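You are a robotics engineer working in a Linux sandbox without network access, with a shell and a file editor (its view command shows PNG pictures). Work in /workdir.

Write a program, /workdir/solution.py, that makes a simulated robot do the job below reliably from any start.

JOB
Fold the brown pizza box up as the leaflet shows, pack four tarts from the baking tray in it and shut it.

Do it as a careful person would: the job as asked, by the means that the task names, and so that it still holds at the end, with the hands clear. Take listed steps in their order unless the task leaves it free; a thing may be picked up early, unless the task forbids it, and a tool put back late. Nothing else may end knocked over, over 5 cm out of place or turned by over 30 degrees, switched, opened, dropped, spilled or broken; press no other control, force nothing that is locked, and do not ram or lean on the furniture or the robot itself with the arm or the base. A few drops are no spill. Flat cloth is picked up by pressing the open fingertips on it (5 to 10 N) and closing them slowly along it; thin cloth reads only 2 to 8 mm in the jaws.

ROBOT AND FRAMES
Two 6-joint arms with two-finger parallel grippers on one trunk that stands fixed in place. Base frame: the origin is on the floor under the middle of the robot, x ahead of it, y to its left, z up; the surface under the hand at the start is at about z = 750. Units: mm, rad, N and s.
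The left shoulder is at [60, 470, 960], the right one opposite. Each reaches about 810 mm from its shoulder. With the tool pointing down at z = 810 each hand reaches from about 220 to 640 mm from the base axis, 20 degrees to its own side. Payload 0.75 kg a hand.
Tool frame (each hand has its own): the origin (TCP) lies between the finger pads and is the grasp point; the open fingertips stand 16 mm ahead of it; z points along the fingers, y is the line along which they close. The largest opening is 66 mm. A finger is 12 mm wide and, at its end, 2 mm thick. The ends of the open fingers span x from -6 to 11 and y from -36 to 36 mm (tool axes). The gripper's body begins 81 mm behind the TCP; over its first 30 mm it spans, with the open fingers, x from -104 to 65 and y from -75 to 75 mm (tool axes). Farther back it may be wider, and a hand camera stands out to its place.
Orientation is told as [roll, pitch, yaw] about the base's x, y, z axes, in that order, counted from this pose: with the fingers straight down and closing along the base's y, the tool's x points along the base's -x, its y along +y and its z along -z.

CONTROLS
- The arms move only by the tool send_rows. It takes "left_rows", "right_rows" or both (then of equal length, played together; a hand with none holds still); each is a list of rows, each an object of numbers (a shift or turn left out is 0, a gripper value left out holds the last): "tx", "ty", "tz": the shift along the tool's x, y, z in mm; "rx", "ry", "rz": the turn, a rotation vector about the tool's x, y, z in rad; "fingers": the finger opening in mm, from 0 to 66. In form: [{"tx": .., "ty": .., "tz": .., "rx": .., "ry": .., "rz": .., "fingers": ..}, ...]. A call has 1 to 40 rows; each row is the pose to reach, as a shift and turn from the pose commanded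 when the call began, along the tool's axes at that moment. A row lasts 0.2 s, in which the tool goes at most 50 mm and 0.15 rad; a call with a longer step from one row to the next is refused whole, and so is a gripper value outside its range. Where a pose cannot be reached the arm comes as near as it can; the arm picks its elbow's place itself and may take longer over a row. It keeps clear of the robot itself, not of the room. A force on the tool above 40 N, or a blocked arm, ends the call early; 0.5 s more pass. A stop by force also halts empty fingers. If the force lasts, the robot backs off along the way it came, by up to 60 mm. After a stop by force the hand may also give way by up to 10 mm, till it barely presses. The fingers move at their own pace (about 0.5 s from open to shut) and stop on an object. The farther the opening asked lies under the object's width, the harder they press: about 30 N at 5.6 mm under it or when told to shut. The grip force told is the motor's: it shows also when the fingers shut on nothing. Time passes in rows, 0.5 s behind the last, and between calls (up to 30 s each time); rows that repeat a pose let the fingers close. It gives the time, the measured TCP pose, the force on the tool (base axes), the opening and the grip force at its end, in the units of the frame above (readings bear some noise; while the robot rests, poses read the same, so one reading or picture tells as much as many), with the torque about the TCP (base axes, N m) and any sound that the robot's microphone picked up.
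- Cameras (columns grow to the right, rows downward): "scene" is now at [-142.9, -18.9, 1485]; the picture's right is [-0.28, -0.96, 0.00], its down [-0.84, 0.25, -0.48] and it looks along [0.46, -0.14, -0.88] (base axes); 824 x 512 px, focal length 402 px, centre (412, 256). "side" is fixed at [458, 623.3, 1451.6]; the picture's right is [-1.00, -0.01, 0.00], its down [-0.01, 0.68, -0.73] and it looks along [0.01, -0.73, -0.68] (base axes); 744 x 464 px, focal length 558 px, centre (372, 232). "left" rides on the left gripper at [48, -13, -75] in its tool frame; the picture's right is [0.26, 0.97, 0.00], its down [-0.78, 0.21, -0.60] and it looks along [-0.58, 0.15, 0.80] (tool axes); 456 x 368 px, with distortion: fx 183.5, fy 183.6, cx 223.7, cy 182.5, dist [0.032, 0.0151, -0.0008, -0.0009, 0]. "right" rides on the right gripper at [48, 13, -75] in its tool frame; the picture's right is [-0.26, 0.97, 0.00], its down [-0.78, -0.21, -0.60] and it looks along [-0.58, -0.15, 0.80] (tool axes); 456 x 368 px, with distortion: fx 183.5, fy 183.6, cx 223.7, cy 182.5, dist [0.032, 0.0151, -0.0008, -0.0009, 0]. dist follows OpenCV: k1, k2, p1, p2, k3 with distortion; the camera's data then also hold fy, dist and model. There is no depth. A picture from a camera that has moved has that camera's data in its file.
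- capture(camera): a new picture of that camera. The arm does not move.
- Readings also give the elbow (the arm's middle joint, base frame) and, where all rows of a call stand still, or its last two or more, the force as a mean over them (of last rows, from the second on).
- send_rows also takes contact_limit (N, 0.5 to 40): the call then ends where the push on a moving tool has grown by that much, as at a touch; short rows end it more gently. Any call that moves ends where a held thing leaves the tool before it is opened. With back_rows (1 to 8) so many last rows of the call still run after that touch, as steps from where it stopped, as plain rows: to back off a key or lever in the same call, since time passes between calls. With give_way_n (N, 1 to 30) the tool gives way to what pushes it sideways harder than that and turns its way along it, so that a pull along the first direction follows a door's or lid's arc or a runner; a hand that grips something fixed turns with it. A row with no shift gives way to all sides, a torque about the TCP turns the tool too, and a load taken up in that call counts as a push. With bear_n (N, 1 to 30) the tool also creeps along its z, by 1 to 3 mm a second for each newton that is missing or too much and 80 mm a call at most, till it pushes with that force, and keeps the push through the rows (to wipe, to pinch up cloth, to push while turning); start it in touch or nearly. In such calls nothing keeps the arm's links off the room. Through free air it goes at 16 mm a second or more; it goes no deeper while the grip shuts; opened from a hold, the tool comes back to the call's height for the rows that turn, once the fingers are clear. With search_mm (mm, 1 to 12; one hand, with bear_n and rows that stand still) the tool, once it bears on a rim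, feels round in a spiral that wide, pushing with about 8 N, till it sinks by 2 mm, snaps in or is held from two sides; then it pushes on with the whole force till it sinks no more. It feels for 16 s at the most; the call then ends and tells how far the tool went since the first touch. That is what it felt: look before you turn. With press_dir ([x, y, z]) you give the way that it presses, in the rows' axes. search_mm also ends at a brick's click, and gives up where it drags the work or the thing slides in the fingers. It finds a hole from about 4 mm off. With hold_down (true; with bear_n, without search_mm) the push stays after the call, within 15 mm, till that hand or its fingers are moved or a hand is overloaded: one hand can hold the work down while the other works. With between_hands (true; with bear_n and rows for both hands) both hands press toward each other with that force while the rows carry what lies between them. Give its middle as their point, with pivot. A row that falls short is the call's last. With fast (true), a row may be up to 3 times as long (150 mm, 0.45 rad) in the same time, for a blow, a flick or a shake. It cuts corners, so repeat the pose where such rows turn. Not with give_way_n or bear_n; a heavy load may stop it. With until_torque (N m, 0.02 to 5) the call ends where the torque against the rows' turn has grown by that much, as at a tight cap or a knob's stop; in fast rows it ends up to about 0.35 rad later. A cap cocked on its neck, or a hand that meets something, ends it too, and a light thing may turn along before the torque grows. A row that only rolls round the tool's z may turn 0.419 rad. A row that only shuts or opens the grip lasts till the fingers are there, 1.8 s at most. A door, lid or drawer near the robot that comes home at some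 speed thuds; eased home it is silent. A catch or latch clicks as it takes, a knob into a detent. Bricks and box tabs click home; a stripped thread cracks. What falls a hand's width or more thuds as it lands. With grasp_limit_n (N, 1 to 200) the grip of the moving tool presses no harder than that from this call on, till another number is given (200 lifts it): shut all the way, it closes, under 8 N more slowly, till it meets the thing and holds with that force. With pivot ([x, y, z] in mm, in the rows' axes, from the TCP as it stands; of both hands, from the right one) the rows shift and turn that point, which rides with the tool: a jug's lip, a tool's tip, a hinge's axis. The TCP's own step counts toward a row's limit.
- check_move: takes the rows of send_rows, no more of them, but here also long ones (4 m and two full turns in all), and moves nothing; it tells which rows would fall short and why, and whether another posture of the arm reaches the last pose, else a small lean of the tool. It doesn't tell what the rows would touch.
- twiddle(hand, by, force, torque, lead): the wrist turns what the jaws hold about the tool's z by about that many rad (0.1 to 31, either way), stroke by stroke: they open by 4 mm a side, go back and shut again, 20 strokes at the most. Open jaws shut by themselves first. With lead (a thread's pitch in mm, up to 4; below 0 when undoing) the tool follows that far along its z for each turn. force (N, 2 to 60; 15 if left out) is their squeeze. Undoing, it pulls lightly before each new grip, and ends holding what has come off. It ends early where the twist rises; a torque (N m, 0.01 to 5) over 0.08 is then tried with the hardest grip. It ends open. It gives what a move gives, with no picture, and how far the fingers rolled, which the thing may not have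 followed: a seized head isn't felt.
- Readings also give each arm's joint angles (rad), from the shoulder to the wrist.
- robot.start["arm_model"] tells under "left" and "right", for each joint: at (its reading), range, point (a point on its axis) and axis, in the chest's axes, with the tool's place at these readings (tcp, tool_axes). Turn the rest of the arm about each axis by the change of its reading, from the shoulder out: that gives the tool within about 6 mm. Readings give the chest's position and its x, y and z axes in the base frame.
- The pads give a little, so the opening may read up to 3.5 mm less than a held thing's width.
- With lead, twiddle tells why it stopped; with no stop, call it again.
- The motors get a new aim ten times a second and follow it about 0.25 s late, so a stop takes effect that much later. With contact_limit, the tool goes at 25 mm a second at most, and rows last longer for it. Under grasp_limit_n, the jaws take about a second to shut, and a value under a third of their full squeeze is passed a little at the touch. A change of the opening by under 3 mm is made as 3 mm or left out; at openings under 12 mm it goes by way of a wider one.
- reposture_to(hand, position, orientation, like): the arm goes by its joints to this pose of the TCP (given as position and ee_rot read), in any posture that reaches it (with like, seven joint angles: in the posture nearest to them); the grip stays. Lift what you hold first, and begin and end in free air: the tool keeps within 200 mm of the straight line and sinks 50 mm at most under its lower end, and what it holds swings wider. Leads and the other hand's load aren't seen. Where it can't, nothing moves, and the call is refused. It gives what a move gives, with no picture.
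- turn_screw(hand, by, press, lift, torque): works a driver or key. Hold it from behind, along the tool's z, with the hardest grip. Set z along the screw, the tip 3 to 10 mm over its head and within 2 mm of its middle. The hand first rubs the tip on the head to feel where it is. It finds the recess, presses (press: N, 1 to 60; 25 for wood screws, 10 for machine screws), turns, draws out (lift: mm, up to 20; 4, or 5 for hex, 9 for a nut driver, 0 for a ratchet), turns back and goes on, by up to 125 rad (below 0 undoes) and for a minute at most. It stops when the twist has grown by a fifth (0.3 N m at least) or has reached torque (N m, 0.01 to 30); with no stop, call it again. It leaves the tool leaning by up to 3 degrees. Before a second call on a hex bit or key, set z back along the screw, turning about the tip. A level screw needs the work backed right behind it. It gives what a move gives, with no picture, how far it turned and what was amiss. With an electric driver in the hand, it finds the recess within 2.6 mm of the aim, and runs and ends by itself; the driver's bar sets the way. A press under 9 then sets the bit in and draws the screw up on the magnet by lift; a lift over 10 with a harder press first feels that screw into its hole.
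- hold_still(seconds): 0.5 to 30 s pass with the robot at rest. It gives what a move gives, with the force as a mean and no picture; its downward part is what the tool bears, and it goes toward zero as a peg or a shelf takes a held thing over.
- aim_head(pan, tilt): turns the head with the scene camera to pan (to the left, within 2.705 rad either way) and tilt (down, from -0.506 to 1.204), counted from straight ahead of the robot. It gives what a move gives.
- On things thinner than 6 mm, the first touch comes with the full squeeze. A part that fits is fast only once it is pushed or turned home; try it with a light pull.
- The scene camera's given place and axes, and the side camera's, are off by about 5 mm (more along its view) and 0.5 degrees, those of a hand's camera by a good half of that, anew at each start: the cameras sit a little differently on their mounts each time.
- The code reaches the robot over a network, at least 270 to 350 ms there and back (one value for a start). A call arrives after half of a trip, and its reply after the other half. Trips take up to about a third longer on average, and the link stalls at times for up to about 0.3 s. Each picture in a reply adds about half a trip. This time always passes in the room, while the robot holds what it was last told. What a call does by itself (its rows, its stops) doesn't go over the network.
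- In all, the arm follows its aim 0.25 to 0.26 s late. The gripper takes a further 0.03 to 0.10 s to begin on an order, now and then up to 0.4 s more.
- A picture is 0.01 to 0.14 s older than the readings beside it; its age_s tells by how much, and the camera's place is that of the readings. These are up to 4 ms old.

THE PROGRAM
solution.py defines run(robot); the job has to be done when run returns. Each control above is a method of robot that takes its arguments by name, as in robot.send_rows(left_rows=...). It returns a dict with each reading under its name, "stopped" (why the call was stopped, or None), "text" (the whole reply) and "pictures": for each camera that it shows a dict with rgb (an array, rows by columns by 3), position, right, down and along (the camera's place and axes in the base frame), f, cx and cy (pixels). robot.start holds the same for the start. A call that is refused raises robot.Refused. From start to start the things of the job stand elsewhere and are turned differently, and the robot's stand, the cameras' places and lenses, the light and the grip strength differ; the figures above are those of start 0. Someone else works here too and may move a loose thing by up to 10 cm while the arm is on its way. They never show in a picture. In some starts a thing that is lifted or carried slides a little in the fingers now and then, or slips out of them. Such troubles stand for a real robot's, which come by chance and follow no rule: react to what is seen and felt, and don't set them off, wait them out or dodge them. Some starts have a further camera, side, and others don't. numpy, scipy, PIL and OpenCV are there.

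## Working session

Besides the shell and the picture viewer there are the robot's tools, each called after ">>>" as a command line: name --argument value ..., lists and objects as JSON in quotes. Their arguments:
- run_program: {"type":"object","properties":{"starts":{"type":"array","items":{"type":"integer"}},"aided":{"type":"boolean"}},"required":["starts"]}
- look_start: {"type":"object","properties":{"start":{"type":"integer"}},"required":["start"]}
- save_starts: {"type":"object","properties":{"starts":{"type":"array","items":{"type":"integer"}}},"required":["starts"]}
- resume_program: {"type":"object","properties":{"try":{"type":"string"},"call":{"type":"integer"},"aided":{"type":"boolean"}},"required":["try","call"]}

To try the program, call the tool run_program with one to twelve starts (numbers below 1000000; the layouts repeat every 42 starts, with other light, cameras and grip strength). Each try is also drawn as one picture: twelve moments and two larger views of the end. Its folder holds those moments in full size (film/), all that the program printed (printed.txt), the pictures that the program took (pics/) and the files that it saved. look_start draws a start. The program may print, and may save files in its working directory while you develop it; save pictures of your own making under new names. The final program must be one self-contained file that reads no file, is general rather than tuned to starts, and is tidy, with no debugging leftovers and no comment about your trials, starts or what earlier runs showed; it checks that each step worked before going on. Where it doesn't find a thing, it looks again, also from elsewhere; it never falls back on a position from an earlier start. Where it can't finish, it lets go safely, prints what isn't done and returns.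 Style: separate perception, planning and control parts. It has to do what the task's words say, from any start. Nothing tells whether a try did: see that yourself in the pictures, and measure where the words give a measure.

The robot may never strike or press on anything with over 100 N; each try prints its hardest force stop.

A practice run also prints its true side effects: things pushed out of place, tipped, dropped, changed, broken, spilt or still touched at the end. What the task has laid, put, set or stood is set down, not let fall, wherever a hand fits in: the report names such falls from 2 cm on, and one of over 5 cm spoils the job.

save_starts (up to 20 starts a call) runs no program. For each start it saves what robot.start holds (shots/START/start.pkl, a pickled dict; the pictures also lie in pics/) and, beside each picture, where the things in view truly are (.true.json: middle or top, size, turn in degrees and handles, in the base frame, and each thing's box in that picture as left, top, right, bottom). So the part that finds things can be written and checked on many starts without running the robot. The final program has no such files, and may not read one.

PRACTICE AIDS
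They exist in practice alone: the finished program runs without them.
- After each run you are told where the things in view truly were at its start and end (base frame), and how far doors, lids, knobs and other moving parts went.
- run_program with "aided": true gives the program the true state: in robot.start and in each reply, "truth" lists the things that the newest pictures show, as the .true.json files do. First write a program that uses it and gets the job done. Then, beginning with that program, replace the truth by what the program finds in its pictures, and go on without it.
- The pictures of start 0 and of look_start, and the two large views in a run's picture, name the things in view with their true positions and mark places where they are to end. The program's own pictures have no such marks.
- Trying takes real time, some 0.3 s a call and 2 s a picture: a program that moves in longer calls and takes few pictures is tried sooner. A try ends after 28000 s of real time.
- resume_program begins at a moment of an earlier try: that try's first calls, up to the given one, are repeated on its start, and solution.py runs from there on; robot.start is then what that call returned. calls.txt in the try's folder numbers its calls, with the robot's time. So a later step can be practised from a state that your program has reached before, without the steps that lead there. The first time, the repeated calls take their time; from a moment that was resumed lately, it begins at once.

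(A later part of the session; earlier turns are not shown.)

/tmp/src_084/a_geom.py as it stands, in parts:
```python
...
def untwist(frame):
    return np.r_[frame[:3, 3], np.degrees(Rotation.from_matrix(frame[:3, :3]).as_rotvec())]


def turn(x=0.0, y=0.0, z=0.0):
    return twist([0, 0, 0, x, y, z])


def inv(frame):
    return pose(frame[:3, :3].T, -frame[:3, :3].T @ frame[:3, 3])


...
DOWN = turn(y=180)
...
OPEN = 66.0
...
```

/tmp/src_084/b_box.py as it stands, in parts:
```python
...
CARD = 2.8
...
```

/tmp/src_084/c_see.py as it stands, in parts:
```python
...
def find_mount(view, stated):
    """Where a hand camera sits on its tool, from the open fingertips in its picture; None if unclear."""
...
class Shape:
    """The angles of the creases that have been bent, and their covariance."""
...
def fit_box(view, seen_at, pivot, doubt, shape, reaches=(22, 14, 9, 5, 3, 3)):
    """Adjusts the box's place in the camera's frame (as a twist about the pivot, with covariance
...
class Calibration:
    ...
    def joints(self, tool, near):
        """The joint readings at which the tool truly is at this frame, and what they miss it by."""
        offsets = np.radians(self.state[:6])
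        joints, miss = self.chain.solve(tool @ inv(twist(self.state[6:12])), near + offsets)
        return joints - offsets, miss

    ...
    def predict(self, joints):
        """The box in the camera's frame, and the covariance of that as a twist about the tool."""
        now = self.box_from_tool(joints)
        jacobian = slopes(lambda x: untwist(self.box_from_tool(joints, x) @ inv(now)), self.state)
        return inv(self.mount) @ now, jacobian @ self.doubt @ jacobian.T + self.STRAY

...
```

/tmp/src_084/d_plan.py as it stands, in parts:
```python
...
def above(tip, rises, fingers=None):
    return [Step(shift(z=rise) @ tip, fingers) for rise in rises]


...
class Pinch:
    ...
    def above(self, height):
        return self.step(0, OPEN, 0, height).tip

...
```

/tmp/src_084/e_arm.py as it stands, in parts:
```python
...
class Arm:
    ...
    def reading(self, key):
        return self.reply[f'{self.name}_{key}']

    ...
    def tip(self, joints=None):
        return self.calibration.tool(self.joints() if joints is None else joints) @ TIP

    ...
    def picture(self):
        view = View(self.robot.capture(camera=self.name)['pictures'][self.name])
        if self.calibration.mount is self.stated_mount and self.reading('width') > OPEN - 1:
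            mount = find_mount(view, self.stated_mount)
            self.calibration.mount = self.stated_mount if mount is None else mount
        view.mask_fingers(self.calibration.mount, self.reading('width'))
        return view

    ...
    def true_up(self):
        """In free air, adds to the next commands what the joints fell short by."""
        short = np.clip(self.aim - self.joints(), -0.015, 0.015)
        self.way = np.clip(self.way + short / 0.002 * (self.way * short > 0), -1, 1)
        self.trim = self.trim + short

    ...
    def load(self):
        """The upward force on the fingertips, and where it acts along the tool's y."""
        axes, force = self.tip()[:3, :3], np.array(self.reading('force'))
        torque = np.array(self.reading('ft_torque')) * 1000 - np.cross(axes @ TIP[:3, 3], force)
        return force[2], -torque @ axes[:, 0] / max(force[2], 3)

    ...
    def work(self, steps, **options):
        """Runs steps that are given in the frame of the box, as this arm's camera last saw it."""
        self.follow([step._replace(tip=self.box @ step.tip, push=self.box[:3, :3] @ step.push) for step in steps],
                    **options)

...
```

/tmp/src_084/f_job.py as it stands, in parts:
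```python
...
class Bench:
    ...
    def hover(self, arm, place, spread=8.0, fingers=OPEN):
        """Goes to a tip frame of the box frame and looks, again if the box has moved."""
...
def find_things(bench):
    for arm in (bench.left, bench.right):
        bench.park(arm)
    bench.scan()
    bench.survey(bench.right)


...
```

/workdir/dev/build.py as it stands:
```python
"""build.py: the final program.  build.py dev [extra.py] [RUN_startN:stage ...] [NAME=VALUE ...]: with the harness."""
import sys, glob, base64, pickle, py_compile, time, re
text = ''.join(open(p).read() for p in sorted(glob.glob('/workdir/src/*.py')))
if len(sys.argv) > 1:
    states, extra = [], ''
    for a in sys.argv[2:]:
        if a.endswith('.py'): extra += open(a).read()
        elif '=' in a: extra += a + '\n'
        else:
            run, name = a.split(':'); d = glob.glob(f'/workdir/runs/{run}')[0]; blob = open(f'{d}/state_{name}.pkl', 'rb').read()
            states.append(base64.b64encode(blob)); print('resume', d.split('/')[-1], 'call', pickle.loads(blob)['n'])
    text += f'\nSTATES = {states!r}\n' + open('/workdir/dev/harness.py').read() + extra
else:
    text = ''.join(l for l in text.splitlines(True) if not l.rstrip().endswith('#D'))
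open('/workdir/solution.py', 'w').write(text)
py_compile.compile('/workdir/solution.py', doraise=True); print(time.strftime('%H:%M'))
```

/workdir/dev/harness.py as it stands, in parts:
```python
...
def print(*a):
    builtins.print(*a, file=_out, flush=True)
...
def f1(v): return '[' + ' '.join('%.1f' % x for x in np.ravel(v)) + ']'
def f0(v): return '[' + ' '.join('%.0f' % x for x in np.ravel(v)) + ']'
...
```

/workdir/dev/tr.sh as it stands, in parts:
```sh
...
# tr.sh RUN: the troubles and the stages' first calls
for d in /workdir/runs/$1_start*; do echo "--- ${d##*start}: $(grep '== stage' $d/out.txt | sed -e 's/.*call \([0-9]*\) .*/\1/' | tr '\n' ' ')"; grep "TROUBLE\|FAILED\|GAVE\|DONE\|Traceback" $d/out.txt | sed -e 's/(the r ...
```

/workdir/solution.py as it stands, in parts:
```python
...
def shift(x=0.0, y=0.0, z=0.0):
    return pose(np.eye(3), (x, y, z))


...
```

```bash
cd /workdir && sed -n 73,120p dev/harness.py | cut -c1-200; cat > dev/z1.py <<'E'
_run = run
def run(robot):
    global TIP
    b = [t for t in robot.start['truth'] if t['name'] == 'brown pizza box'][0]['centre']
    dz = {421: 5.0, 409: 2.5}.get(round(b[0]), -5.0)
    TIP = shift(3.7, 0, 16 + dz); print('dz', dz)
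    _run(robot)
E
python3 dev/build.py dev dev/z1.py PEEK=False MAX_TROUBLES=10 LAST=1; tail -12 solution.py
```

```text
def exp(bench):
    for number in range(getattr(bench, 'stage', 0), min(len(STAGES), LAST + 1)):
        bench.stage = number; bench.save(number); name, stage = STAGES[number]
        print('== stage', number, name, 'call', bench.robot.n, 't%.0f' % bench.robot.time)
        if carry_out(bench, stage):
            builtins.print('FAILED', name); print('FAILED', name); return
    bench.stage = number + 1; bench.save(number + 1); print('== DONE call', bench.robot.n, 't%.0f' % bench.robot.time); bench.peek('back lid flap', 'scene')
def run(robot):
    if STATES:
        sts = [pickle.loads(base64.b64decode(b)) for b in STATES]
        st = min(sts, key=lambda st: match_state(st, robot.start))
        spy = Spy(robot, st['n']); job = Dev.__new__(Dev); job.__dict__.update(st['job']); job.robot = spy; job.shape = Shape(**st['shape'])
        for name, d in st['arms'].items():
            a = Arm.__new__(Arm); a.__dict__.update(d); a.robot = spy
            a.chain = Chain.__new__(Chain); a.chain.__dict__.update(d['chain'])
            a.calibration = Calibration.__new__(Calibration); a.calibration.__dict__.update(d['calibration'], chain=a.chain)
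            setattr(job, name, a)
        job.right.other, job.left.other = job.left, job.right
    else:
        job = Dev(Spy(robot, 0))
    t = time.time()
    try:
        exp(job)
    except KeyboardInterrupt:
        print('GAVE UP')
    except Failure as e:
        print('FAILURE', e, ' < '.join('%s:%d' % (f.name, f.lineno) for f in traceback.extract_tb(e.__traceback__)[::-1]))
    except Exception as e:
        print(traceback.format_exc()); builtins.print('CRASH', e)
    finally:
        job.save('end'); pickle.dump(dict(looks=LOOKS), open('log.pkl', 'wb')); print('real %.0f s' % (time.time() - t))
def match_state(st, start):
    if 'time' in start: return abs(st['time'] - start['time'])
    return min(np.linalg.norm(np.subtract(p['position'], st['eyes'].get(k, (9999, 0, 0)))) for k, p in start['pictures'].items())
09:46
    if 'time' in start: return abs(st['time'] - start['time'])
    return min(np.linalg.norm(np.subtract(p['position'], st['eyes'].get(k, (9999, 0, 0)))) for k, p in start['pictures'].items())
_run = run
def run(robot):
    global TIP
    b = [t for t in robot.start['truth'] if t['name'] == 'brown pizza box'][0]['centre']
    dz = {421: 5.0, 409: 2.5}.get(round(b[0]), -5.0)
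    TIP = shift(3.7, 0, 16 + dz); print('dz', dz)
    _run(robot)
PEEK=False
MAX_TROUBLES=10
LAST=1
```

>>> run_program --starts '[95,90,85,105]' --aided true

```text
start 95: the program ran to its end; ended at 807 s after 360 calls; force stops 3, the hardest at 40 N; side effects: none; picture: runs/085_start95/film.png
truly, at the start (base frame, mm): brown pizza box middle [421.0, -241.0, 751.0], turned 148.0 degrees; tart middle [582.0, 196.0, 764.0], turned 14.0 degrees; brown pizza box inside top [420.0, -243.0, 753.0], turned 148.0 degrees; tart middle [498.0, 189.0, 764.0], turned -86.0 degrees; tart middle [504.0, 106.0, 764.0], turned -36.0 degrees; tart middle [588.0, 112.0, 764.0], turned 64.0 degrees; brown pizza box right side middle [328.0, -182.0, 751.0], turned to 0.0 degrees (shut 90.0, open 0.0); brown pizza box right front ear middle [391.0, -83.0, 751.0], turned to 0.0 degrees (shut 90.0, open 0.0); brown pizza box front wall middle [483.0, -143.0, 751.0], turned to -0.0 degrees (shut 90.0, open 0.0); brown pizza box right back ear middle [266.0, -279.0, 751.0], turned to 0.0 degrees (shut 90.0, open 0.0); brown pizza box wall top middle [498.0, -120.0, 751.0], turned to -0.0 degrees (shut 90.0, open 0.0); brown pizza box inner wall middle [513.0, -98.0, 751.0], turned to -0.0 degrees (shut 90.0, open 0.0); brown pizza box back wall middle [359.0, -339.0, 751.0], turned to -0.0 degrees (shut 90.0, open 0.0); baking tray middle [543.0, 151.0, 754.0], turned -86.0 degrees; brown pizza box left side middle [515.0, -301.0, 751.0], turned to -0.0 degrees (shut 90.0, open 0.0); brown pizza box left front ear middle [578.0, -201.0, 751.0], turned to -0.0 degrees (shut 90.0, open 0.0)
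truly, at the end (base frame, mm): brown pizza box middle [396.0, -290.0, 752.0], turned -180.0 degrees; tart middle [582.0, 196.0, 764.0], turned 14.0 degrees; brown pizza box inside top [396.0, -291.0, 753.0], turned -180.0 degrees; tart middle [498.0, 189.0, 764.0], turned -86.0 degrees; tart middle [504.0, 106.0, 764.0], turned -36.0 degrees; tart middle [588.0, 112.0, 764.0], turned 64.0 degrees; brown pizza box back wall middle [396.0, -405.0, 751.0], turned to -0.0 degrees (shut 90.0, open 0.0); brown pizza box right back ear middle [304.0, -405.0, 775.0], turned to -7.4 degrees (shut 90.0, open 0.0); brown pizza box left back ear middle [487.0, -405.0, 775.0], turned to -1.0 degrees (shut 90.0, open 0.0); brown pizza box right side middle [308.0, -290.0, 776.0], turned to 84.7 degrees (shut 90.0, open 0.0); brown pizza box lid middle [396.0, -516.0, 751.0], turned to 0.0 degrees (shut 90.0, open 0.0); brown pizza box left side middle [487.0, -290.0, 775.0], turned to 80.3 degrees (shut 90.0, open 0.0); brown pizza box right lid wing middle [296.0, -519.0, 752.0], turned to 0.2 degrees (shut 90.0, open 0.0); brown pizza box left lid wing middle [497.0, -519.0, 752.0], turned to 0.1 degrees (shut 90.0, open 0.0); red towel middle [416.0, 440.0, 771.0], its own corners [[446.0, 491.0, 751.0], [460.0, 377.0, 751.0], [414.0, 402.0, 787.0], [389.0, 546.0, 751.0]], 27% lying open; brown pizza box lid flap middle [396.0, -622.0, 752.0], turned to 0.0 degrees (shut 90.0, open 0.0)
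truly, parts that move: brown pizza box right side turns from 90 (shut) to 0 (open) degrees: 0 at the start, 0 to 142.7 on the way, 84.7 at the end; brown pizza box right front ear turns from 90 (shut) to 0 (open) degrees: 0 at the start, -18.6 to 0 on the way, -7.2 at the end; brown pizza box front wall turns from 90 (shut) to 0 (open) degrees: -0 at the start, -0 to 0.5 on the way, 0.1 at the end; brown pizza box right back ear turns from 90 (shut) to 0 (open) degrees: 0 at the start, -18.6 to 0.1 on the way, -7.4 at the end; brown pizza box wall top turns from 90 (shut) to 0 (open) degrees: -0 at the start, -0 to -0 on the way, -0 at the end; brown pizza box inner wall turns from 90 (shut) to 0 (open) degrees: -0 at the start, -0 to -0 on the way, -0 at the end; brown pizza box back wall turns from 90 (shut) to 0 (open) degrees: -0 at the start, -0.3 to 0.2 on the way, -0 at the end; brown pizza box left side turns from 90 (shut) to 0 (open) degrees: -0 at the start, -0 to 136.4 on the way, 80.3 at the end

start 90: the program ran to its end; ended at 846 s after 383 calls; force stops 5, the hardest at 44 N; side effects: none; picture: runs/085_start90/film.png
truly, at the start (base frame, mm): brown pizza box middle [366.0, -313.0, 751.0], turned 168.0 degrees; tart middle [309.0, 50.0, 764.0], turned -118.0 degrees; brown pizza box inside top [366.0, -314.0, 753.0], turned 168.0 degrees; tart middle [396.0, -31.0, 764.0], turned 92.0 degrees; tart middle [393.0, 53.0, 764.0], turned 142.0 degrees; tart middle [312.0, -34.0, 764.0], turned -168.0 degrees; baking tray middle [352.0, 10.0, 754.0], turned 92.0 degrees; brown pizza box inner wall middle [400.0, -146.0, 751.0], turned to 0.0 degrees (shut 90.0, open 0.0); brown pizza box wall top middle [395.0, -172.0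, 751.0], turned to -0.0 degrees (shut 90.0, open 0.0); brown pizza box right front ear middle [281.0, -175.0, 751.0], turned to -0.0 degrees (shut 90.0, open 0.0); brown pizza box front wall middle [389.0, -199.0, 751.0], turned to -0.0 degrees (shut 90.0, open 0.0); brown pizza box right side middle [258.0, -290.0, 751.0], turned to 0.0 degrees (shut 90.0, open 0.0); brown pizza box left front ear middle [498.0, -220.0, 751.0], turned to -0.0 degrees (shut 90.0, open 0.0); red towel middle [366.0, 340.0, 771.0], its own corners [[396.0, 391.0, 751.0], [410.0, 277.0, 751.0], [364.0, 302.0, 787.0], [339.0, 446.0, 751.0]], 27% lying open; brown pizza box left side middle [474.0, -335.0, 751.0], turned to 0.0 degrees (shut 90.0, open 0.0); brown pizza box back wall middle [343.0, -426.0, 751.0], turned to -0.0 degrees (shut 90.0, open 0.0)
truly, at the end (base frame, mm): brown pizza box middle [409.0, -318.0, 751.0], turned -178.0 degrees; tart middle [309.0, 50.0, 764.0], turned -118.0 degrees; brown pizza box inside top [409.0, -319.0, 753.0], turned -178.0 degrees; tart middle [396.0, -31.0, 764.0], turned 92.0 degrees; tart middle [393.0, 53.0, 764.0], turned 142.0 degrees; tart middle [312.0, -34.0, 764.0], turned -168.0 degrees; brown pizza box right back ear middle [323.0, -436.0, 775.0], turned to -4.4 degrees (shut 90.0, open 0.0); brown pizza box back wall middle [414.0, -433.0, 751.0], turned to -0.0 degrees (shut 90.0, open 0.0); brown pizza box left back ear middle [505.0, -429.0, 775.0], turned to -0.1 degrees (shut 90.0, open 0.0); brown pizza box right side middle [320.0, -321.0, 776.0], turned to 84.0 degrees (shut 90.0, open 0.0); brown pizza box lid middle [418.0, -544.0, 751.0], turned to 0.0 degrees (shut 90.0, open 0.0); brown pizza box left side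 middle [501.0, -314.0, 775.0], turned to 78.6 degrees (shut 90.0, open 0.0); brown pizza box right lid wing middle [317.0, -551.0, 752.0], turned to 0.3 degrees (shut 90.0, open 0.0); brown pizza box left lid wing middle [519.0, -543.0, 752.0], turned to 0.2 degrees (shut 90.0, open 0.0); red towel middle [366.0, 340.0, 771.0], its own corners [[396.0, 391.0, 751.0], [410.0, 277.0, 751.0], [364.0, 302.0, 787.0], [339.0, 446.0, 751.0]], 27% lying open; brown pizza box lid flap middle [422.0, -650.0, 751.0], turned to 0.0 degrees (shut 90.0, open 0.0)
truly, parts that move: brown pizza box inner wall turns from 90 (shut) to 0 (open) degrees: 0 at the start, 0 to 0 on the way, -0 at the end; brown pizza box wall top turns from 90 (shut) to 0 (open) degrees: -0 at the start, -0.1 to -0 on the way, -0 at the end; brown pizza box right front ear turns from 90 (shut) to 0 (open) degrees: -0 at the start, -16.2 to 0.2 on the way, -4.3 at the end; brown pizza box front wall turns from 90 (shut) to 0 (open) degrees: -0 at the start, -0 to 0.6 on the way, 0.1 at the end; brown pizza box right side turns from 90 (shut) to 0 (open) degrees: 0 at the start, 0 to 141.9 on the way, 84 at the end; brown pizza box left front ear turns from 90 (shut) to 0 (open) degrees: -0 at the start, -0.1 to 1 on the way, -0.1 at the end; brown pizza box left side turns from 90 (shut) to 0 (open) degrees: 0 at the start, 0 to 134.2 on the way, 78.6 at the end; brown pizza box back wall turns from 90 (shut) to 0 (open) degrees: -0 at the start, -0.1 to 0.3 on the way, -0 at the end

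start 85: the program ran to its end; ended at 523 s after 206 calls; force stops 0; side effects: none; picture: runs/085_start85/film.png
truly, at the start (base frame, mm): brown pizza box middle [333.0, -138.0, 751.0], turned 173.0 degrees; tart middle [493.0, 263.0, 764.0], turned 144.0 degrees; brown pizza box inside top [333.0, -140.0, 753.0], turned 173.0 degrees; tart middle [401.0, 188.0, 764.0], turned -6.0 degrees; tart middle [409.0, 271.0, 764.0], turned 94.0 degrees; tart middle [484.0, 179.0, 764.0], turned 44.0 degrees; brown pizza box front wall middle [348.0, -23.0, 751.0], turned to -0.0 degrees (shut 90.0, open 0.0); brown pizza box wall top middle [351.0, 4.0, 751.0], turned to -0.0 degrees (shut 90.0, open 0.0); brown pizza box inner wall middle [354.0, 31.0, 751.0], turned to 0.0 degrees (shut 90.0, open 0.0); brown pizza box left front ear middle [457.0, -35.0, 751.0], turned to -0.0 degrees (shut 90.0, open 0.0); brown pizza box left side middle [443.0, -152.0, 751.0], turned to 0.0 degrees (shut 90.0, open 0.0); brown pizza box right front ear middle [238.0, -8.0, 751.0], turned to -0.0 degrees (shut 90.0, open 0.0); brown pizza box right side middle [223.0, -124.0, 751.0], turned to 0.0 degrees (shut 90.0, open 0.0); brown pizza box back wall middle [318.0, -253.0, 751.0], turned to -0.0 degrees (shut 90.0, open 0.0); brown pizza box left back ear middle [428.0, -266.0, 751.0], turned to 0.0 degrees (shut 90.0, open 0.0); brown pizza box right back ear middle [209.0, -238.0, 751.0], turned to 0.0 degrees (shut 90.0, open 0.0)
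truly, at the end (base frame, mm): brown pizza box middle [370.0, -307.0, 752.0], turned -178.0 degrees; tart middle [493.0, 263.0, 764.0], turned 144.0 degrees; brown pizza box inside top [370.0, -308.0, 753.0], turned -178.0 degrees; tart middle [401.0, 188.0, 764.0], turned -6.0 degrees; tart middle [409.0, 271.0, 764.0], turned 94.0 degrees; tart middle [484.0, 179.0, 764.0], turned 44.0 degrees; brown pizza box right back ear middle [283.0, -424.0, 775.0], turned to 0.0 degrees (shut 90.0, open 0.0); brown pizza box back wall middle [373.0, -422.0, 752.0], turned to -0.0 degrees (shut 90.0, open 0.0); brown pizza box left back ear middle [464.0, -419.0, 775.0], turned to -1.0 degrees (shut 90.0, open 0.0); brown pizza box lid middle [377.0, -533.0, 751.0], turned to 0.0 degrees (shut 90.0, open 0.0); brown pizza box right side middle [280.0, -309.0, 775.0], turned to 81.8 degrees (shut 90.0, open 0.0); brown pizza box left side middle [460.0, -304.0, 775.0], turned to 81.2 degrees (shut 90.0, open 0.0); brown pizza box right lid wing middle [276.0, -539.0, 752.0], turned to 0.3 degrees (shut 90.0, open 0.0); brown pizza box left lid wing middle [477.0, -533.0, 752.0], turned to 0.1 degrees (shut 90.0, open 0.0); red towel middle [316.0, 540.0, 771.0], its own corners [[346.0, 591.0, 751.0], [360.0, 477.0, 751.0], [314.0, 502.0, 787.0], [289.0, 646.0, 751.0]], 27% lying open; brown pizza box lid flap middle [380.0, -639.0, 752.0], turned to 0.0 degrees (shut 90.0, open 0.0)
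truly, parts that move: brown pizza box front wall turns from 90 (shut) to 0 (open) degrees: -0 at the start, -0 to 0.5 on the way, 0.1 at the end; brown pizza box wall top turns from 90 (shut) to 0 (open) degrees: -0 at the start, -0 to -0 on the way, 0 at the end; brown pizza box inner wall turns from 90 (shut) to 0 (open) degrees: 0 at the start, 0 to 0 on the way, 0 at the end; brown pizza box left front ear turns from 90 (shut) to 0 (open) degrees: -0 at the start, -3.6 to 0.9 on the way, -1 at the end; brown pizza box left side turns from 90 (shut) to 0 (open) degrees: 0 at the start, 0 to 137 on the way, 81.2 at the end; brown pizza box right front ear turns from 90 (shut) to 0 (open) degrees: -0 at the start, -8.9 to 0.3 on the way, -0 at the end; brown pizza box right side turns from 90 (shut) to 0 (open) degrees: 0 at the start, 0 to 140.4 on the way, 81.8 at the end; brown pizza box back wall turns from 90 (shut) to 0 (open) degrees: -0 at the start, -0.1 to 0.1 on the way, -0 at the end

start 105: the program ran to its end; ended at 532 s after 237 calls; force stops 0; side effects: none; picture: runs/085_start105/film.png
truly, at the start (base frame, mm): brown pizza box middle [302.0, -155.0, 751.0], turned -169.0 degrees; tart middle [372.0, 148.0, 764.0], turned -24.0 degrees; brown pizza box inside top [303.0, -156.0, 753.0], turned -169.0 degrees; tart middle [456.0, 157.0, 764.0], turned -74.0 degrees; tart middle [363.0, 231.0, 764.0], turned -124.0 degrees; tart middle [447.0, 240.0, 764.0], turned -174.0 degrees; square bowl middle [710.0, 330.0, 921.0], turned -90.0 degrees; baking tray middle [409.0, 194.0, 754.0], turned -174.0 degrees; brown pizza box front wall middle [281.0, -41.0, 751.0], turned to -0.0 degrees (shut 90.0, open 0.0);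 brown pizza box wall top middle [276.0, -14.0, 751.0], turned to -0.0 degrees (shut 90.0, open 0.0); red towel middle [316.0, 540.0, 771.0], its own corners [[346.0, 591.0, 751.0], [360.0, 477.0, 751.0], [314.0, 502.0, 787.0], [289.0, 646.0, 751.0]], 27% lying open; brown pizza box inner wall middle [271.0, 13.0, 751.0], turned to 0.0 degrees (shut 90.0, open 0.0); brown pizza box right front ear middle [172.0, -60.0, 751.0], turned to -0.0 degrees (shut 90.0, open 0.0); brown pizza box right side middle [194.0, -175.0, 751.0], turned to 0.0 degrees (shut 90.0, open 0.0); square bowl middle [732.0, 458.0, 922.0], turned -108.0 degrees; brown pizza box left front ear middle [389.0, -19.0, 751.0], turned to -0.0 degrees (shut 90.0, open 0.0)
truly, at the end (base frame, mm): brown pizza box middle [374.0, -304.0, 752.0], turned -175.0 degrees; tart middle [372.0, 148.0, 764.0], turned -24.0 degrees; brown pizza box inside top [374.0, -305.0, 753.0], turned -175.0 degrees; tart middle [456.0, 157.0, 764.0], turned -74.0 degrees; tart middle [363.0, 231.0, 764.0], turned -124.0 degrees; tart middle [447.0, 240.0, 764.0], turned -174.0 degrees; brown pizza box right back ear middle [292.0, -426.0, 775.0], turned to -6.8 degrees (shut 90.0, open 0.0); brown pizza box back wall middle [384.0, -419.0, 752.0], turned to -0.0 degrees (shut 90.0, open 0.0); brown pizza box left back ear middle [475.0, -411.0, 775.0], turned to -1.2 degrees (shut 90.0, open 0.0); brown pizza box lid middle [393.0, -529.0, 751.0], turned to 0.0 degrees (shut 90.0, open 0.0); brown pizza box right side middle [285.0, -311.0, 776.0], turned to 83.6 degrees (shut 90.0, open 0.0); brown pizza box left side middle [464.0, -296.0, 775.0], turned to 79.9 degrees (shut 90.0, open 0.0); brown pizza box right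 lid wing middle [293.0, -541.0, 752.0], turned to 0.2 degrees (shut 90.0, open 0.0); brown pizza box left lid wing middle [494.0, -524.0, 752.0], turned to 0.2 degrees (shut 90.0, open 0.0); red towel middle [316.0, 540.0, 771.0], its own corners [[346.0, 591.0, 751.0], [360.0, 477.0, 751.0], [314.0, 502.0, 787.0], [289.0, 646.0, 751.0]], 27% lying open; brown pizza box lid flap middle [402.0, -635.0, 752.0], turned to 0.0 degrees (shut 90.0, open 0.0)
truly, parts that move: brown pizza box front wall turns from 90 (shut) to 0 (open) degrees: -0 at the start, -0 to 0.4 on the way, 0.2 at the end; brown pizza box wall top turns from 90 (shut) to 0 (open) degrees: -0 at the start, -0.1 to -0 on the way, -0 at the end; brown pizza box inner wall turns from 90 (shut) to 0 (open) degrees: 0 at the start, 0 to 0 on the way, -0 at the end; brown pizza box right front ear turns from 90 (shut) to 0 (open) degrees: -0 at the start, -18.6 to 0.2 on the way, -6.7 at the end; brown pizza box right side turns from 90 (shut) to 0 (open) degrees: 0 at the start, 0 to 142.8 on the way, 83.6 at the end; brown pizza box left front ear turns from 90 (shut) to 0 (open) degrees: -0 at the start, -2.5 to 0.3 on the way, -1.1 at the end; brown pizza box left side turns from 90 (shut) to 0 (open) degrees: 0 at the start, 0 to 135.7 on the way, 79.9 at the end; brown pizza box back wall turns from 90 (shut) to 0 (open) degrees: -0 at the start, -0.2 to 0.2 on the way, -0 at the end
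```

```bash
cd /workdir && for s in 95 90 85 105; do echo "-- $s nips $(grep -c ' nip ' runs/085_start$s/out.txt)"; grep " nip \|lifted in\|swept \|TROUBLE\|^dz\|ns=\|fs=" runs/085_start$s/out.txt | sed -e 's/lookR.*T\[[^]]*\]//' -e 's/(the readings.*commanded//' -e 's/stopped in //' -e 's/([a-z]* hand): the force on the tool passed its limit//' | cut -c1-90 | awk '/ nip /{printf "\n"} {printf "%s | ", $0}' | sed -e 's/ in \[/[/g' -e 's/ out \[/[/g' | cut -c1-170 | head -24; echo; done
```

```text
-- 95 nips 15
dz 5.0 | 
19 nip -2.1 d5[-11 3] /12[47 1] w58 g8 F [-3 1 29] | 22 lifted[-8 1] /10[29 19] w41 g0 F [2 3 16] | 25  ns=7(1) | 
36 nip -2.1 d5[-12 3] /12[47 0] w58 g8 F [-0 -2 29] | 39 lifted[-3 1] /11[36 21] w44 g0 F [1 6 18] | 42  ns=13(10) | 
48 nip d5[-10 3] /13[47 2] w56 g7 F [1 0 14] | 49 swept 68[-12 1] /10[21 33] w45 g2 F [-2 4 20] | 53  ns=22(22) | 
58 nip d5[-13 3] /15[43 2] w56 g7 F [2 -1 13] | 59 swept 82[-11 2] /13[17 30] w40 g3 F [-4 6 22] | 63  ns=33(34) | 
68 nip d5[-18 3] /20[37 2] w54 g4 F [2 -2 18] | 69 swept 156[-15 2] /17[-8 8] w10 g0 F [-4 1 22] | 74  ns=63(67) | 79 swept 156[-30 1] /37[-11 14] w23 g4 F [0 3 21] | 84 
124 nip -2.7 d5[-12 1] /12[47 -2] w59 g9 F [-0 2 23] | 128 TROUBLE the right arm was row 11  at 40 N  prise:1568 < crease:1614 < fold_sides:2016 | 138  nfe=0(-8) nbe=0(-8
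143 nip d5[-12 1] /12[48 0] w60 g11 F [1 -5 16] | 145 TROUBLE the right arm was row 6  at 40 N   pinch:1586 < crease:1617 < fold_sides:2016 | 
166 nip d5[-13 1] /12[47 1] w61 g11 F [-0 0 17] | 167 swept 67[-17 4] /14[14 34] w44 g0 F [-2 5 13] | 
182 nip d8[-12 2] /12[47 1] w59 g10 F [1 -2 19] | 183 swept 67[-20 3] /13[11 33] w43 g0 F [-1 7 13] | 
198 nip d2[-13 1] /13[49 1] w62 g11 F [1 -2 18] | 199 swept 71[-12 3] /15[19 34] w44 g0 F [-1 4 13] | 
214 nip d5[-12 2] /13[48 1] w60 g11 F [2 -2 17] | 215 swept 71[-16 3] /14[14 33] w42 g0 F [-1 4 14] | 219  nbe=0(-8) fs=9(11) | 
231 nip d8[-14 1] /12[48 0] w62 g11 F [0 1 19] | 232 swept 70[-21 3] /15[11 34] w44 g0 F [-1 6 13] | 236  nbe=0(-8) fs=13(14) | 
247 nip d2[-13 2] /13[47 1] w60 g11 F [1 0 19] | 248 swept 72[-17 3] /14[13 33] w42 g0 F [-2 6 13] | 
264 nip d5[-14 2] /13[46 1] w59 g11 F [1 -3 18] | 265 swept 75[-17 3] /14[15 33] w44 g1 F [-2 5 15] | 269  nbe=0(-8) fs=30(29) | 
280 nip d5[-16 2] /18[39 1] w55 g6 F [-0 -0 14] | 281 swept 92[-19 3] /15[6 27] w34 g0 F [-3 6 14] | 285  nbe=0(-8) fs=48(44) | 297 swept 156[-24 2] /26[-13 11] w14 g3 F 

-- 90 nips 10
dz -5.0 | 16 TROUBLE the right arm was row 9  at 40 N   drag:1492 < bring:1523 < crease:1608 < fold_ | 36 TROUBLE the right arm was row 6  at 43 N   prise:1559 < crease:1
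106 nip -1.8 d5[-12 7] /12[48 5] w60 g9 F [0 -0 26] | 109 lifted[-7 8] /13[34 28] w45 g0 F [1 5 17] | 112  ns=10(10) | 
119 nip d5[-10 8] /12[49 6] w59 g11 F [-0 -2 16] | 120 swept 66[-15 7] /12[16 38] w43 g0 F [-1 4 18] | 
131 nip d8[-11 8] /13[48 6] w59 g11 F [-0 -1 16] | 132 swept 69[-23 8] /13[10 39] w46 g0 F [-2 5 18] | 
143 nip d2[-9 8] /13[49 7] w58 g9 F [2 -2 15] | 144 swept 69[-7 9] /12[23 39] w43 g20 F [-2 6 19] | 148  ns=28(24) | 
155 nip d2[-13 7] /17[43 7] w57 g9 F [2 -1 15] | 156 swept 93[-12 8] /16[15 35] w39 g12 F [-3 7 21] | 160  ns=40(36) | 167 swept 156[-18 7] /23[-9 14] w11 g0 F [-1 3 21] 
215 nip -1.8 d5[-12 8] /12[48 6] w61 g9 F [-1 -0 21] | 218 lifted[-17 7] /13[23 27] w45 g0 F [-2 -2 21] | 221  fs=6(8) | 
232 nip -2.1 d5[-14 7] /12[47 5] w61 g9 F [1 -3 22] | 235 lifted[-16 8] /13[28 29] w49 g7 F [-2 6 19] | 238  fs=11(13) | 
250 nip d5[-10 8] /13[49 8] w59 g12 F [1 -4 17] | 251 swept 68[-14 7] /12[16 37] w43 g0 F [-1 5 11] | 255  fs=19(21) | 
268 nip d5[-10 8] /14[47 8] w57 g10 F [-0 -2 15] | 269 swept 78[-14 7] /13[15 36] w41 g6 F [-1 5 10] | 273  fs=34(33) | 
285 nip d5[-19 8] /20[38 6] w57 g9 F [1 -4 22] | 288 swept 156[-16 8] /19[-7 15] w12 g3 F [-1 0 1] | 295  fs=69(67) | 307 swept 156[-39 7] /42[-20 20] w22 g0 F [1 -0 10] 

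-- 85 nips 10
dz -5.0 | 
29 nip -1.8 d5[-13 8] /12[48 6] w61 g9 F [-1 -1 27] | 32 lifted[-10 9] /13[30 28] w45 g0 F [3 3 18] | 35  ns=10(9) | 
42 nip d5[-12 8] /12[48 7] w60 g10 F [-1 -0 14] | 43 swept 67[-21 8] /13[13 41] w47 g0 F [1 1 17] | 47  ns=13(12) | 
54 nip d8[-12 8] /13[48 7] w60 g10 F [1 -2 16] | 55 swept 72[-24 8] /14[9 39] w45 g2 F [-2 4 21] | 59  ns=21(17) | 
71 nip d8[-10 8] /14[47 7] w57 g9 F [0 -1 18] | 72 swept 79[-22 8] /13[9 38] w43 g10 F [-1 3 21] | 76  ns=31(28) | 
83 nip d8[-15 8] /19[41 7] w56 g10 F [-0 -1 19] | 84 swept 98[-30 10] /17[-4 35] w36 g12 F [-0 2 16] | 88  ns=39(35) | 
94 nip d8[-18 8] /22[37 7] w55 g6 F [1 -3 13] | 95 swept 156[-21 8] /20[-12 16] w12 g0 F [0 -2 21] | 100  ns=65(66) | 115 swept 156[-44 9] /39[-26 21] w22 g7 F [-0 4 15] 
139 nip -1.8 d5[-13 8] /12[48 6] w61 g8 F [0 -3 22] | 142 lifted[-16 9] /13[25 28] w45 g0 F [-2 5 20] | 145  fs=7(10) | 
152 nip d5[-12 8] /12[48 7] w60 g10 F [-0 0 14] | 153 swept 65[-15 8] /13[17 40] w45 g0 F [2 -4 17] | 157  fs=17(21) | 
163 nip d5[-14 8] /14[45 7] w59 g9 F [0 -3 22] | 164 swept 77[-16 8] /14[14 39] w43 g0 F [1 -0 14] | 168  fs=34(32) | 
174 nip d5[-18 8] /20[40 8] w58 g10 F [-0 -3 16] | 175 swept 156[-20 12] /20[-8 22] w16 g6 F [0 -1 3] | 182  fs=68(65) | 189 swept 156[-34 8] /40[-18 20] w20 g1 F [-0 -1 

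-- 105 nips 10
dz -5.0 | 
30 nip -2.1 d5[-12 7] /12[48 5] w60 g9 F [-1 1 25] | 33 lifted[-9 7] /12[38 30] w52 g11 F [-3 9 25] | 36  ns=12(12) | 
43 nip d5[-10 7] /13[49 6] w59 g11 F [1 -4 17] | 44 swept 70[-12 7] /13[20 38] w44 g21 F [-0 3 22] | 48  ns=20(19) | 
55 nip d5[-10 7] /15[46 6] w56 g7 F [2 -1 14] | 56 swept 78[-12 9] /13[16 35] w38 g16 F [-1 6 27] | 62  ns=35(33) | 
73 nip d5[-17 7] /20[39 6] w56 g6 F [0 -2 13] | 74 swept 156[-14 7] /19[-7 12] w9 g0 F [-1 3 24] | 79  ns=70(65) | 87 swept 156[-44 7] /41[-25 19] w22 g0 F [-2 6 9] | 92 
129 nip -1.8 d5[-13 7] /12[48 5] w61 g9 F [0 -2 18] | 132 lifted[-17 7] /13[23 27] w44 g0 F [-0 1 20] | 135  fs=7(9) | 
142 nip d5[-13 7] /12[48 6] w61 g11 F [-0 1 18] | 143 swept 66[-18 7] /14[15 39] w46 g0 F [2 -4 16] | 
153 nip d8[-13 7] /13[48 6] w62 g12 F [2 -3 18] | 154 swept 70[-21 7] /15[11 38] w44 g0 F [1 1 14] | 
165 nip d2[-11 7] /13[47 6] w58 g12 F [1 -2 19] | 166 swept 69[-10 7] /12[20 38] w43 g0 F [-1 4 10] | 170  fs=19(23) | 
177 nip d2[-13 7] /14[44 6] w57 g9 F [-0 -2 17] | 178 swept 78[-12 7] /13[17 36] w41 g0 F [-0 -0 14] | 182  fs=35(35) | 
188 nip d2[-19 7] /21[37 6] w56 g7 F [1 -6 20] | 189 swept 156[-18 7] /20[-9 15] w12 g0 F [-0 -0 12] | 194  fs=71(69) | 207 swept 156[-40 7] /43[-20 22] w24 g2 F [-1 1 6]
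```

```bash
cd /workdir && sed -n 1,75p runs/085_start90/out.txt | grep -v "^Setback" | sed -e 's/(the readings.*commanded//' -e 's/stopped in //' -e 's/([a-z]* hand): the force on the tool passed its limit//' | cut -c1-150; for r in 078 082 083 084; do grep -h TROUBLE runs/${r}_start*/out.txt | grep " N " | sed -e 's/.*row \([0-9]*\) .*at \([0-9]*\) N.*po \(.*\)/\1 \3/' -e 's/:[0-9]*//g' | cut -c1-40; done | sort -k2 | awk '{print $2,$1}' | tr '\n' ';'
```

```text
dz -5.0
== stage 0 finding the box call 0 t0
6 scan 0.79 [368 -320 -12] T[366 -313 -12]
8 lookR 147/20 s0 [367 -317 -12] z0 T[366 -313 -12] 
10 lookR 151/4 s1 [368 -315 -11] z0 T[366 -313 -12] 
12 lookR 106/10 s0 [368 -315 -12] z0 T[366 -313 -12] 
== stage 1 folding the sides call 12 t28
14 lookR 93/3 s1 [368 -313 -12] z-0 T[366 -313 -12] 
   STOP 15 row 9   [4.3, 0.6, 4.8]
16 TROUBLE the right arm was row 9  at 40 N   drag:1492 < bring:1523 < crease:1608 < fold_sides:2014
24 scan 0.83 [390 -317 -14] T[387 -310 -13]
26 lookR 147/21 s0 [388 -314 -12] z0 T[387 -310 -13] 
28 lookR 91/3 s0 [389 -311 -12] z1 T[387 -310 -13] 
31 lookR 149/21 s0 [419 -314 -14] z0 T[417 -309 -14] 
33 lookR 86/5 s0 [419 -309 -14] z1 T[417 -309 -14] 
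   STOP 35 row 6   [-0.5, 0.3, 5.5]
36 TROUBLE the right arm was row 6  at 43 N   prise:1559 < crease:1614 < fold_sides:2014
44 scan 0.87 [409 -315 -12] T[417 -309 -14]
46 lookR 154/18 s0 [418 -314 -14] z1 T[417 -309 -14] 
48 lookR 89/1 s1 [419 -311 -14] z1 T[417 -309 -14] 
   STOP 50 row 6   [-0.6, -1.4, 5.9]
51 TROUBLE the right arm was row 6  at 43 N   prise:1559 < crease:1614 < fold_sides:2014
59 scan 0.87 [409 -315 -12] T[417 -309 -14]
61 lookR 151/23 s0 [418 -316 -14] z0 T[417 -309 -14] 
63 lookR 92/0 s1 [419 -311 -14] z1 T[417 -309 -14] 
   STOP 65 row 6   [-1.0, 0.5, 6.7]
66 TROUBLE the right arm was row 6  at 44 N   prise:1559 < crease:1614 < fold_sides:2014
74 scan 0.87 [409 -315 -12] T[417 -309 -14]
76 lookR 147/26 s0 [418 -314 -14] z0 T[417 -309 -14] 
78 lookR 90/0 s0 [419 -311 -14] z1 T[417 -309 -14] 
   STOP 80 row 6   [-0.7, -0.7, 5.9]
81 TROUBLE the right arm was row 6  at 42 N   prise:1559 < crease:1614 < fold_sides:2014
89 scan 0.87 [409 -315 -12] T[417 -309 -14]
91 lookR 146/27 s0 [418 -314 -14] z0 T[417 -309 -14] 
93 lookR 90/0 s0 [419 -311 -14] z1 T[417 -309 -14] 
106 nip -1.8 d5 in [-12 7] /12 out [48 5] w60 g9 F [0 -0 26]
108 regrip in [-13 7] /13 out [47 11] w60 g15 F [-1 5 24]
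109 lifted in [-7 8] /13 out [34 28] w45 g0 F [1 5 17]
112 lookR 147/21 s1 [425 -316 -14] z0 T[424 -312 -14] ns=10(10)
114 lookR 90/1 s0 [425 -313 -15] z1 T[424 -312 -14] 
119 nip d5 in [-10 8] /12 out [49 6] w59 g11 F [-0 -2 16]
120 swept 66 in [-15 7] /12 out [16 38] w43 g0 F [-1 4 18]
124 lookR 148/20 s1 [434 -321 -14] z-0 T[433 -317 -14] 
126 lookR 88/2 s0 [435 -319 -15] z0 T[433 -317 -14] 
131 nip d8 in [-11 8] /13 out [48 6] w59 g11 F [-0 -1 16]
132 swept 69 in [-23 8] /13 out [10 39] w46 g0 F [-2 5 18]
136 lookR 152/21 s1 [449 -327 -15] z0 T[448 -322 -15] 
138 lookR 116/3 s0 [449 -326 -15] z0 T[448 -322 -15] 
143 nip d2 in [-9 8] /13 out [49 7] w58 g9 F [2 -2 15]
144 swept 69 in [-7 9] /12 out [23 39] w43 g20 F [-2 6 19]
148 lookR 151/19 s0 [453 -329 -15] z0 T[452 -324 -15] ns=28(24)
150 lookR 111/4 s0 [454 -325 -15] z0 T[452 -324 -15] 
155 nip d2 in [-13 7] /17 out [43 7] w57 g9 F [2 -1 15]
156 swept 93 in [-12 8] /16 out [15 35] w39 g12 F [-3 7 21]
160 lookR 153/16 s0 [459 -331 -14] z1 T[458 -326 -14] ns=40(36)
162 lookR 108/3 s0 [460 -327 -14] z0 T[458 -326 -14] 
167 swept 156 in [-18 7] /23 out [-9 14] w11 g0 F [-1 3 21]
172 lookR 148/28 s0 [463 -334 -12] z0 T[463 -329 -12] ns=72(72)
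174 lookR 110/3 s0 [464 -333 -12] z0 T[463 -329 -12] 
179 swept 156 in [-36 7] /44 out [-16 21] w24 g0 F [-2 4 21]
184 lookR 155/27 s0 [466 -335 -11] z0 T[465 -330 -11] ns=79(80)
186 lookR 114/3 s0 [466 -333 -12] z0 T[465 -330 -11] 
191 swept 156 in [-46 8] /50 out [-21 23] w29 g4 F [0 2 20]
196 lookR 139/41 s0 [466 -337 -11] z1 T[466 -331 -11] ns=83(84)
198 lookR 123/27 s1 [467 -334 -11] z1 T[466 -331 -11] 
202 lookR 140/40 s0 [422 -321 -0] z0 T[422 -316 0] 
204 lookR 77/1 s0 [423 -318 -0] z0 T[422 -316 0] 
215 nip -1.8 d5 in [-12 8] /12 out [48 6] w61 g9 F [-1 -0 21]
217 regrip in [-15 8] /13 out [45 12] w60 g14 F [-2 7 19]
218 lifted in [-17 7] /13 out [23 27] w45 g0 F [-2 -2 21]
TROUBLE 383;TROUBLE 105;TROUBLE 120;TROUBLE 133;TROUBLE 136;TROUBLE 138;TROUBLE 147;TROUBLE 336;TROUBLE 35;TROUBLE 37;TROUBLE 44;TROUBLE 53;TROUBLE 58;TROUBLE 59;TROUBLE 67;TROUBLE 81;TROUBLE 85;TROUBLE 90;squeeze_wall 5;turn_over 7;
```

```bash
cd /workdir && cat > dev/z2.py <<'E'
def exp(bench):
    find_things(bench)
    arm = bench.right
    grip = shift(-20, -60, CARD) @ turn(z=90) @ DOWN
    bench.hover(arm, shift(z=140) @ grip)
    box = arm.box
    def shot(tag):
        view = arm.picture(); c = arm.calibration
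        seen, doubt = c.predict(arm.joints())
        fit = fit_box(view, seen, inv(c.mount), np.diag(np.square([15, 15, 15, 3, 3, 3.])), Shape(), (14, 9, 5, 3, 3, 3))
        tipp = inv(fit.seen_at) @ inv(c.mount) @ TIP; tipk = inv(box) @ arm.tip()
        m = find_mount(view, arm.stated_mount)
        print(bench.robot.n, tag, 'kin', f1(tipk[:3, 3]), 'pic', f1(tipp[:3, 3]), fit.matched, fit.missed, 'rot', f1(untwist(inv(tipk) @ tipp)[3:]), 'F', f0(arm.reading('force')), 'w', arm.reading('width'), None if m is None else f1((m - arm.stated_mount)[:3, 3]))
    for rise in (140, 105, 70, 40, 20, 10):
        arm.work(above(grip, [rise + 3, rise, rise])); shot(rise)
    arm.true_up()
    for rise in range(8, -9, -2):
        arm.work(above(grip, [rise] * 2)); print(rise, f1((inv(box) @ arm.tip())[:3, 3]), f0(arm.reading('force')), f1(arm.load()))
        if arm.load()[0] > 15: break
    shot('touch')
    arm.work(above(grip, (10, 10), 0.0))
    for rise in range(8, -9, -2):
        arm.work(above(grip, [rise] * 2)); print('shut', rise, f1((inv(box) @ arm.tip())[:3, 3]), f0(arm.reading('force')))
        if arm.load()[0] > 15: break
    arm.work(above(grip, (10, 40, 70), OPEN))
E
python3 dev/build.py dev dev/z2.py PEEK=False
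```

```text
09:57
```

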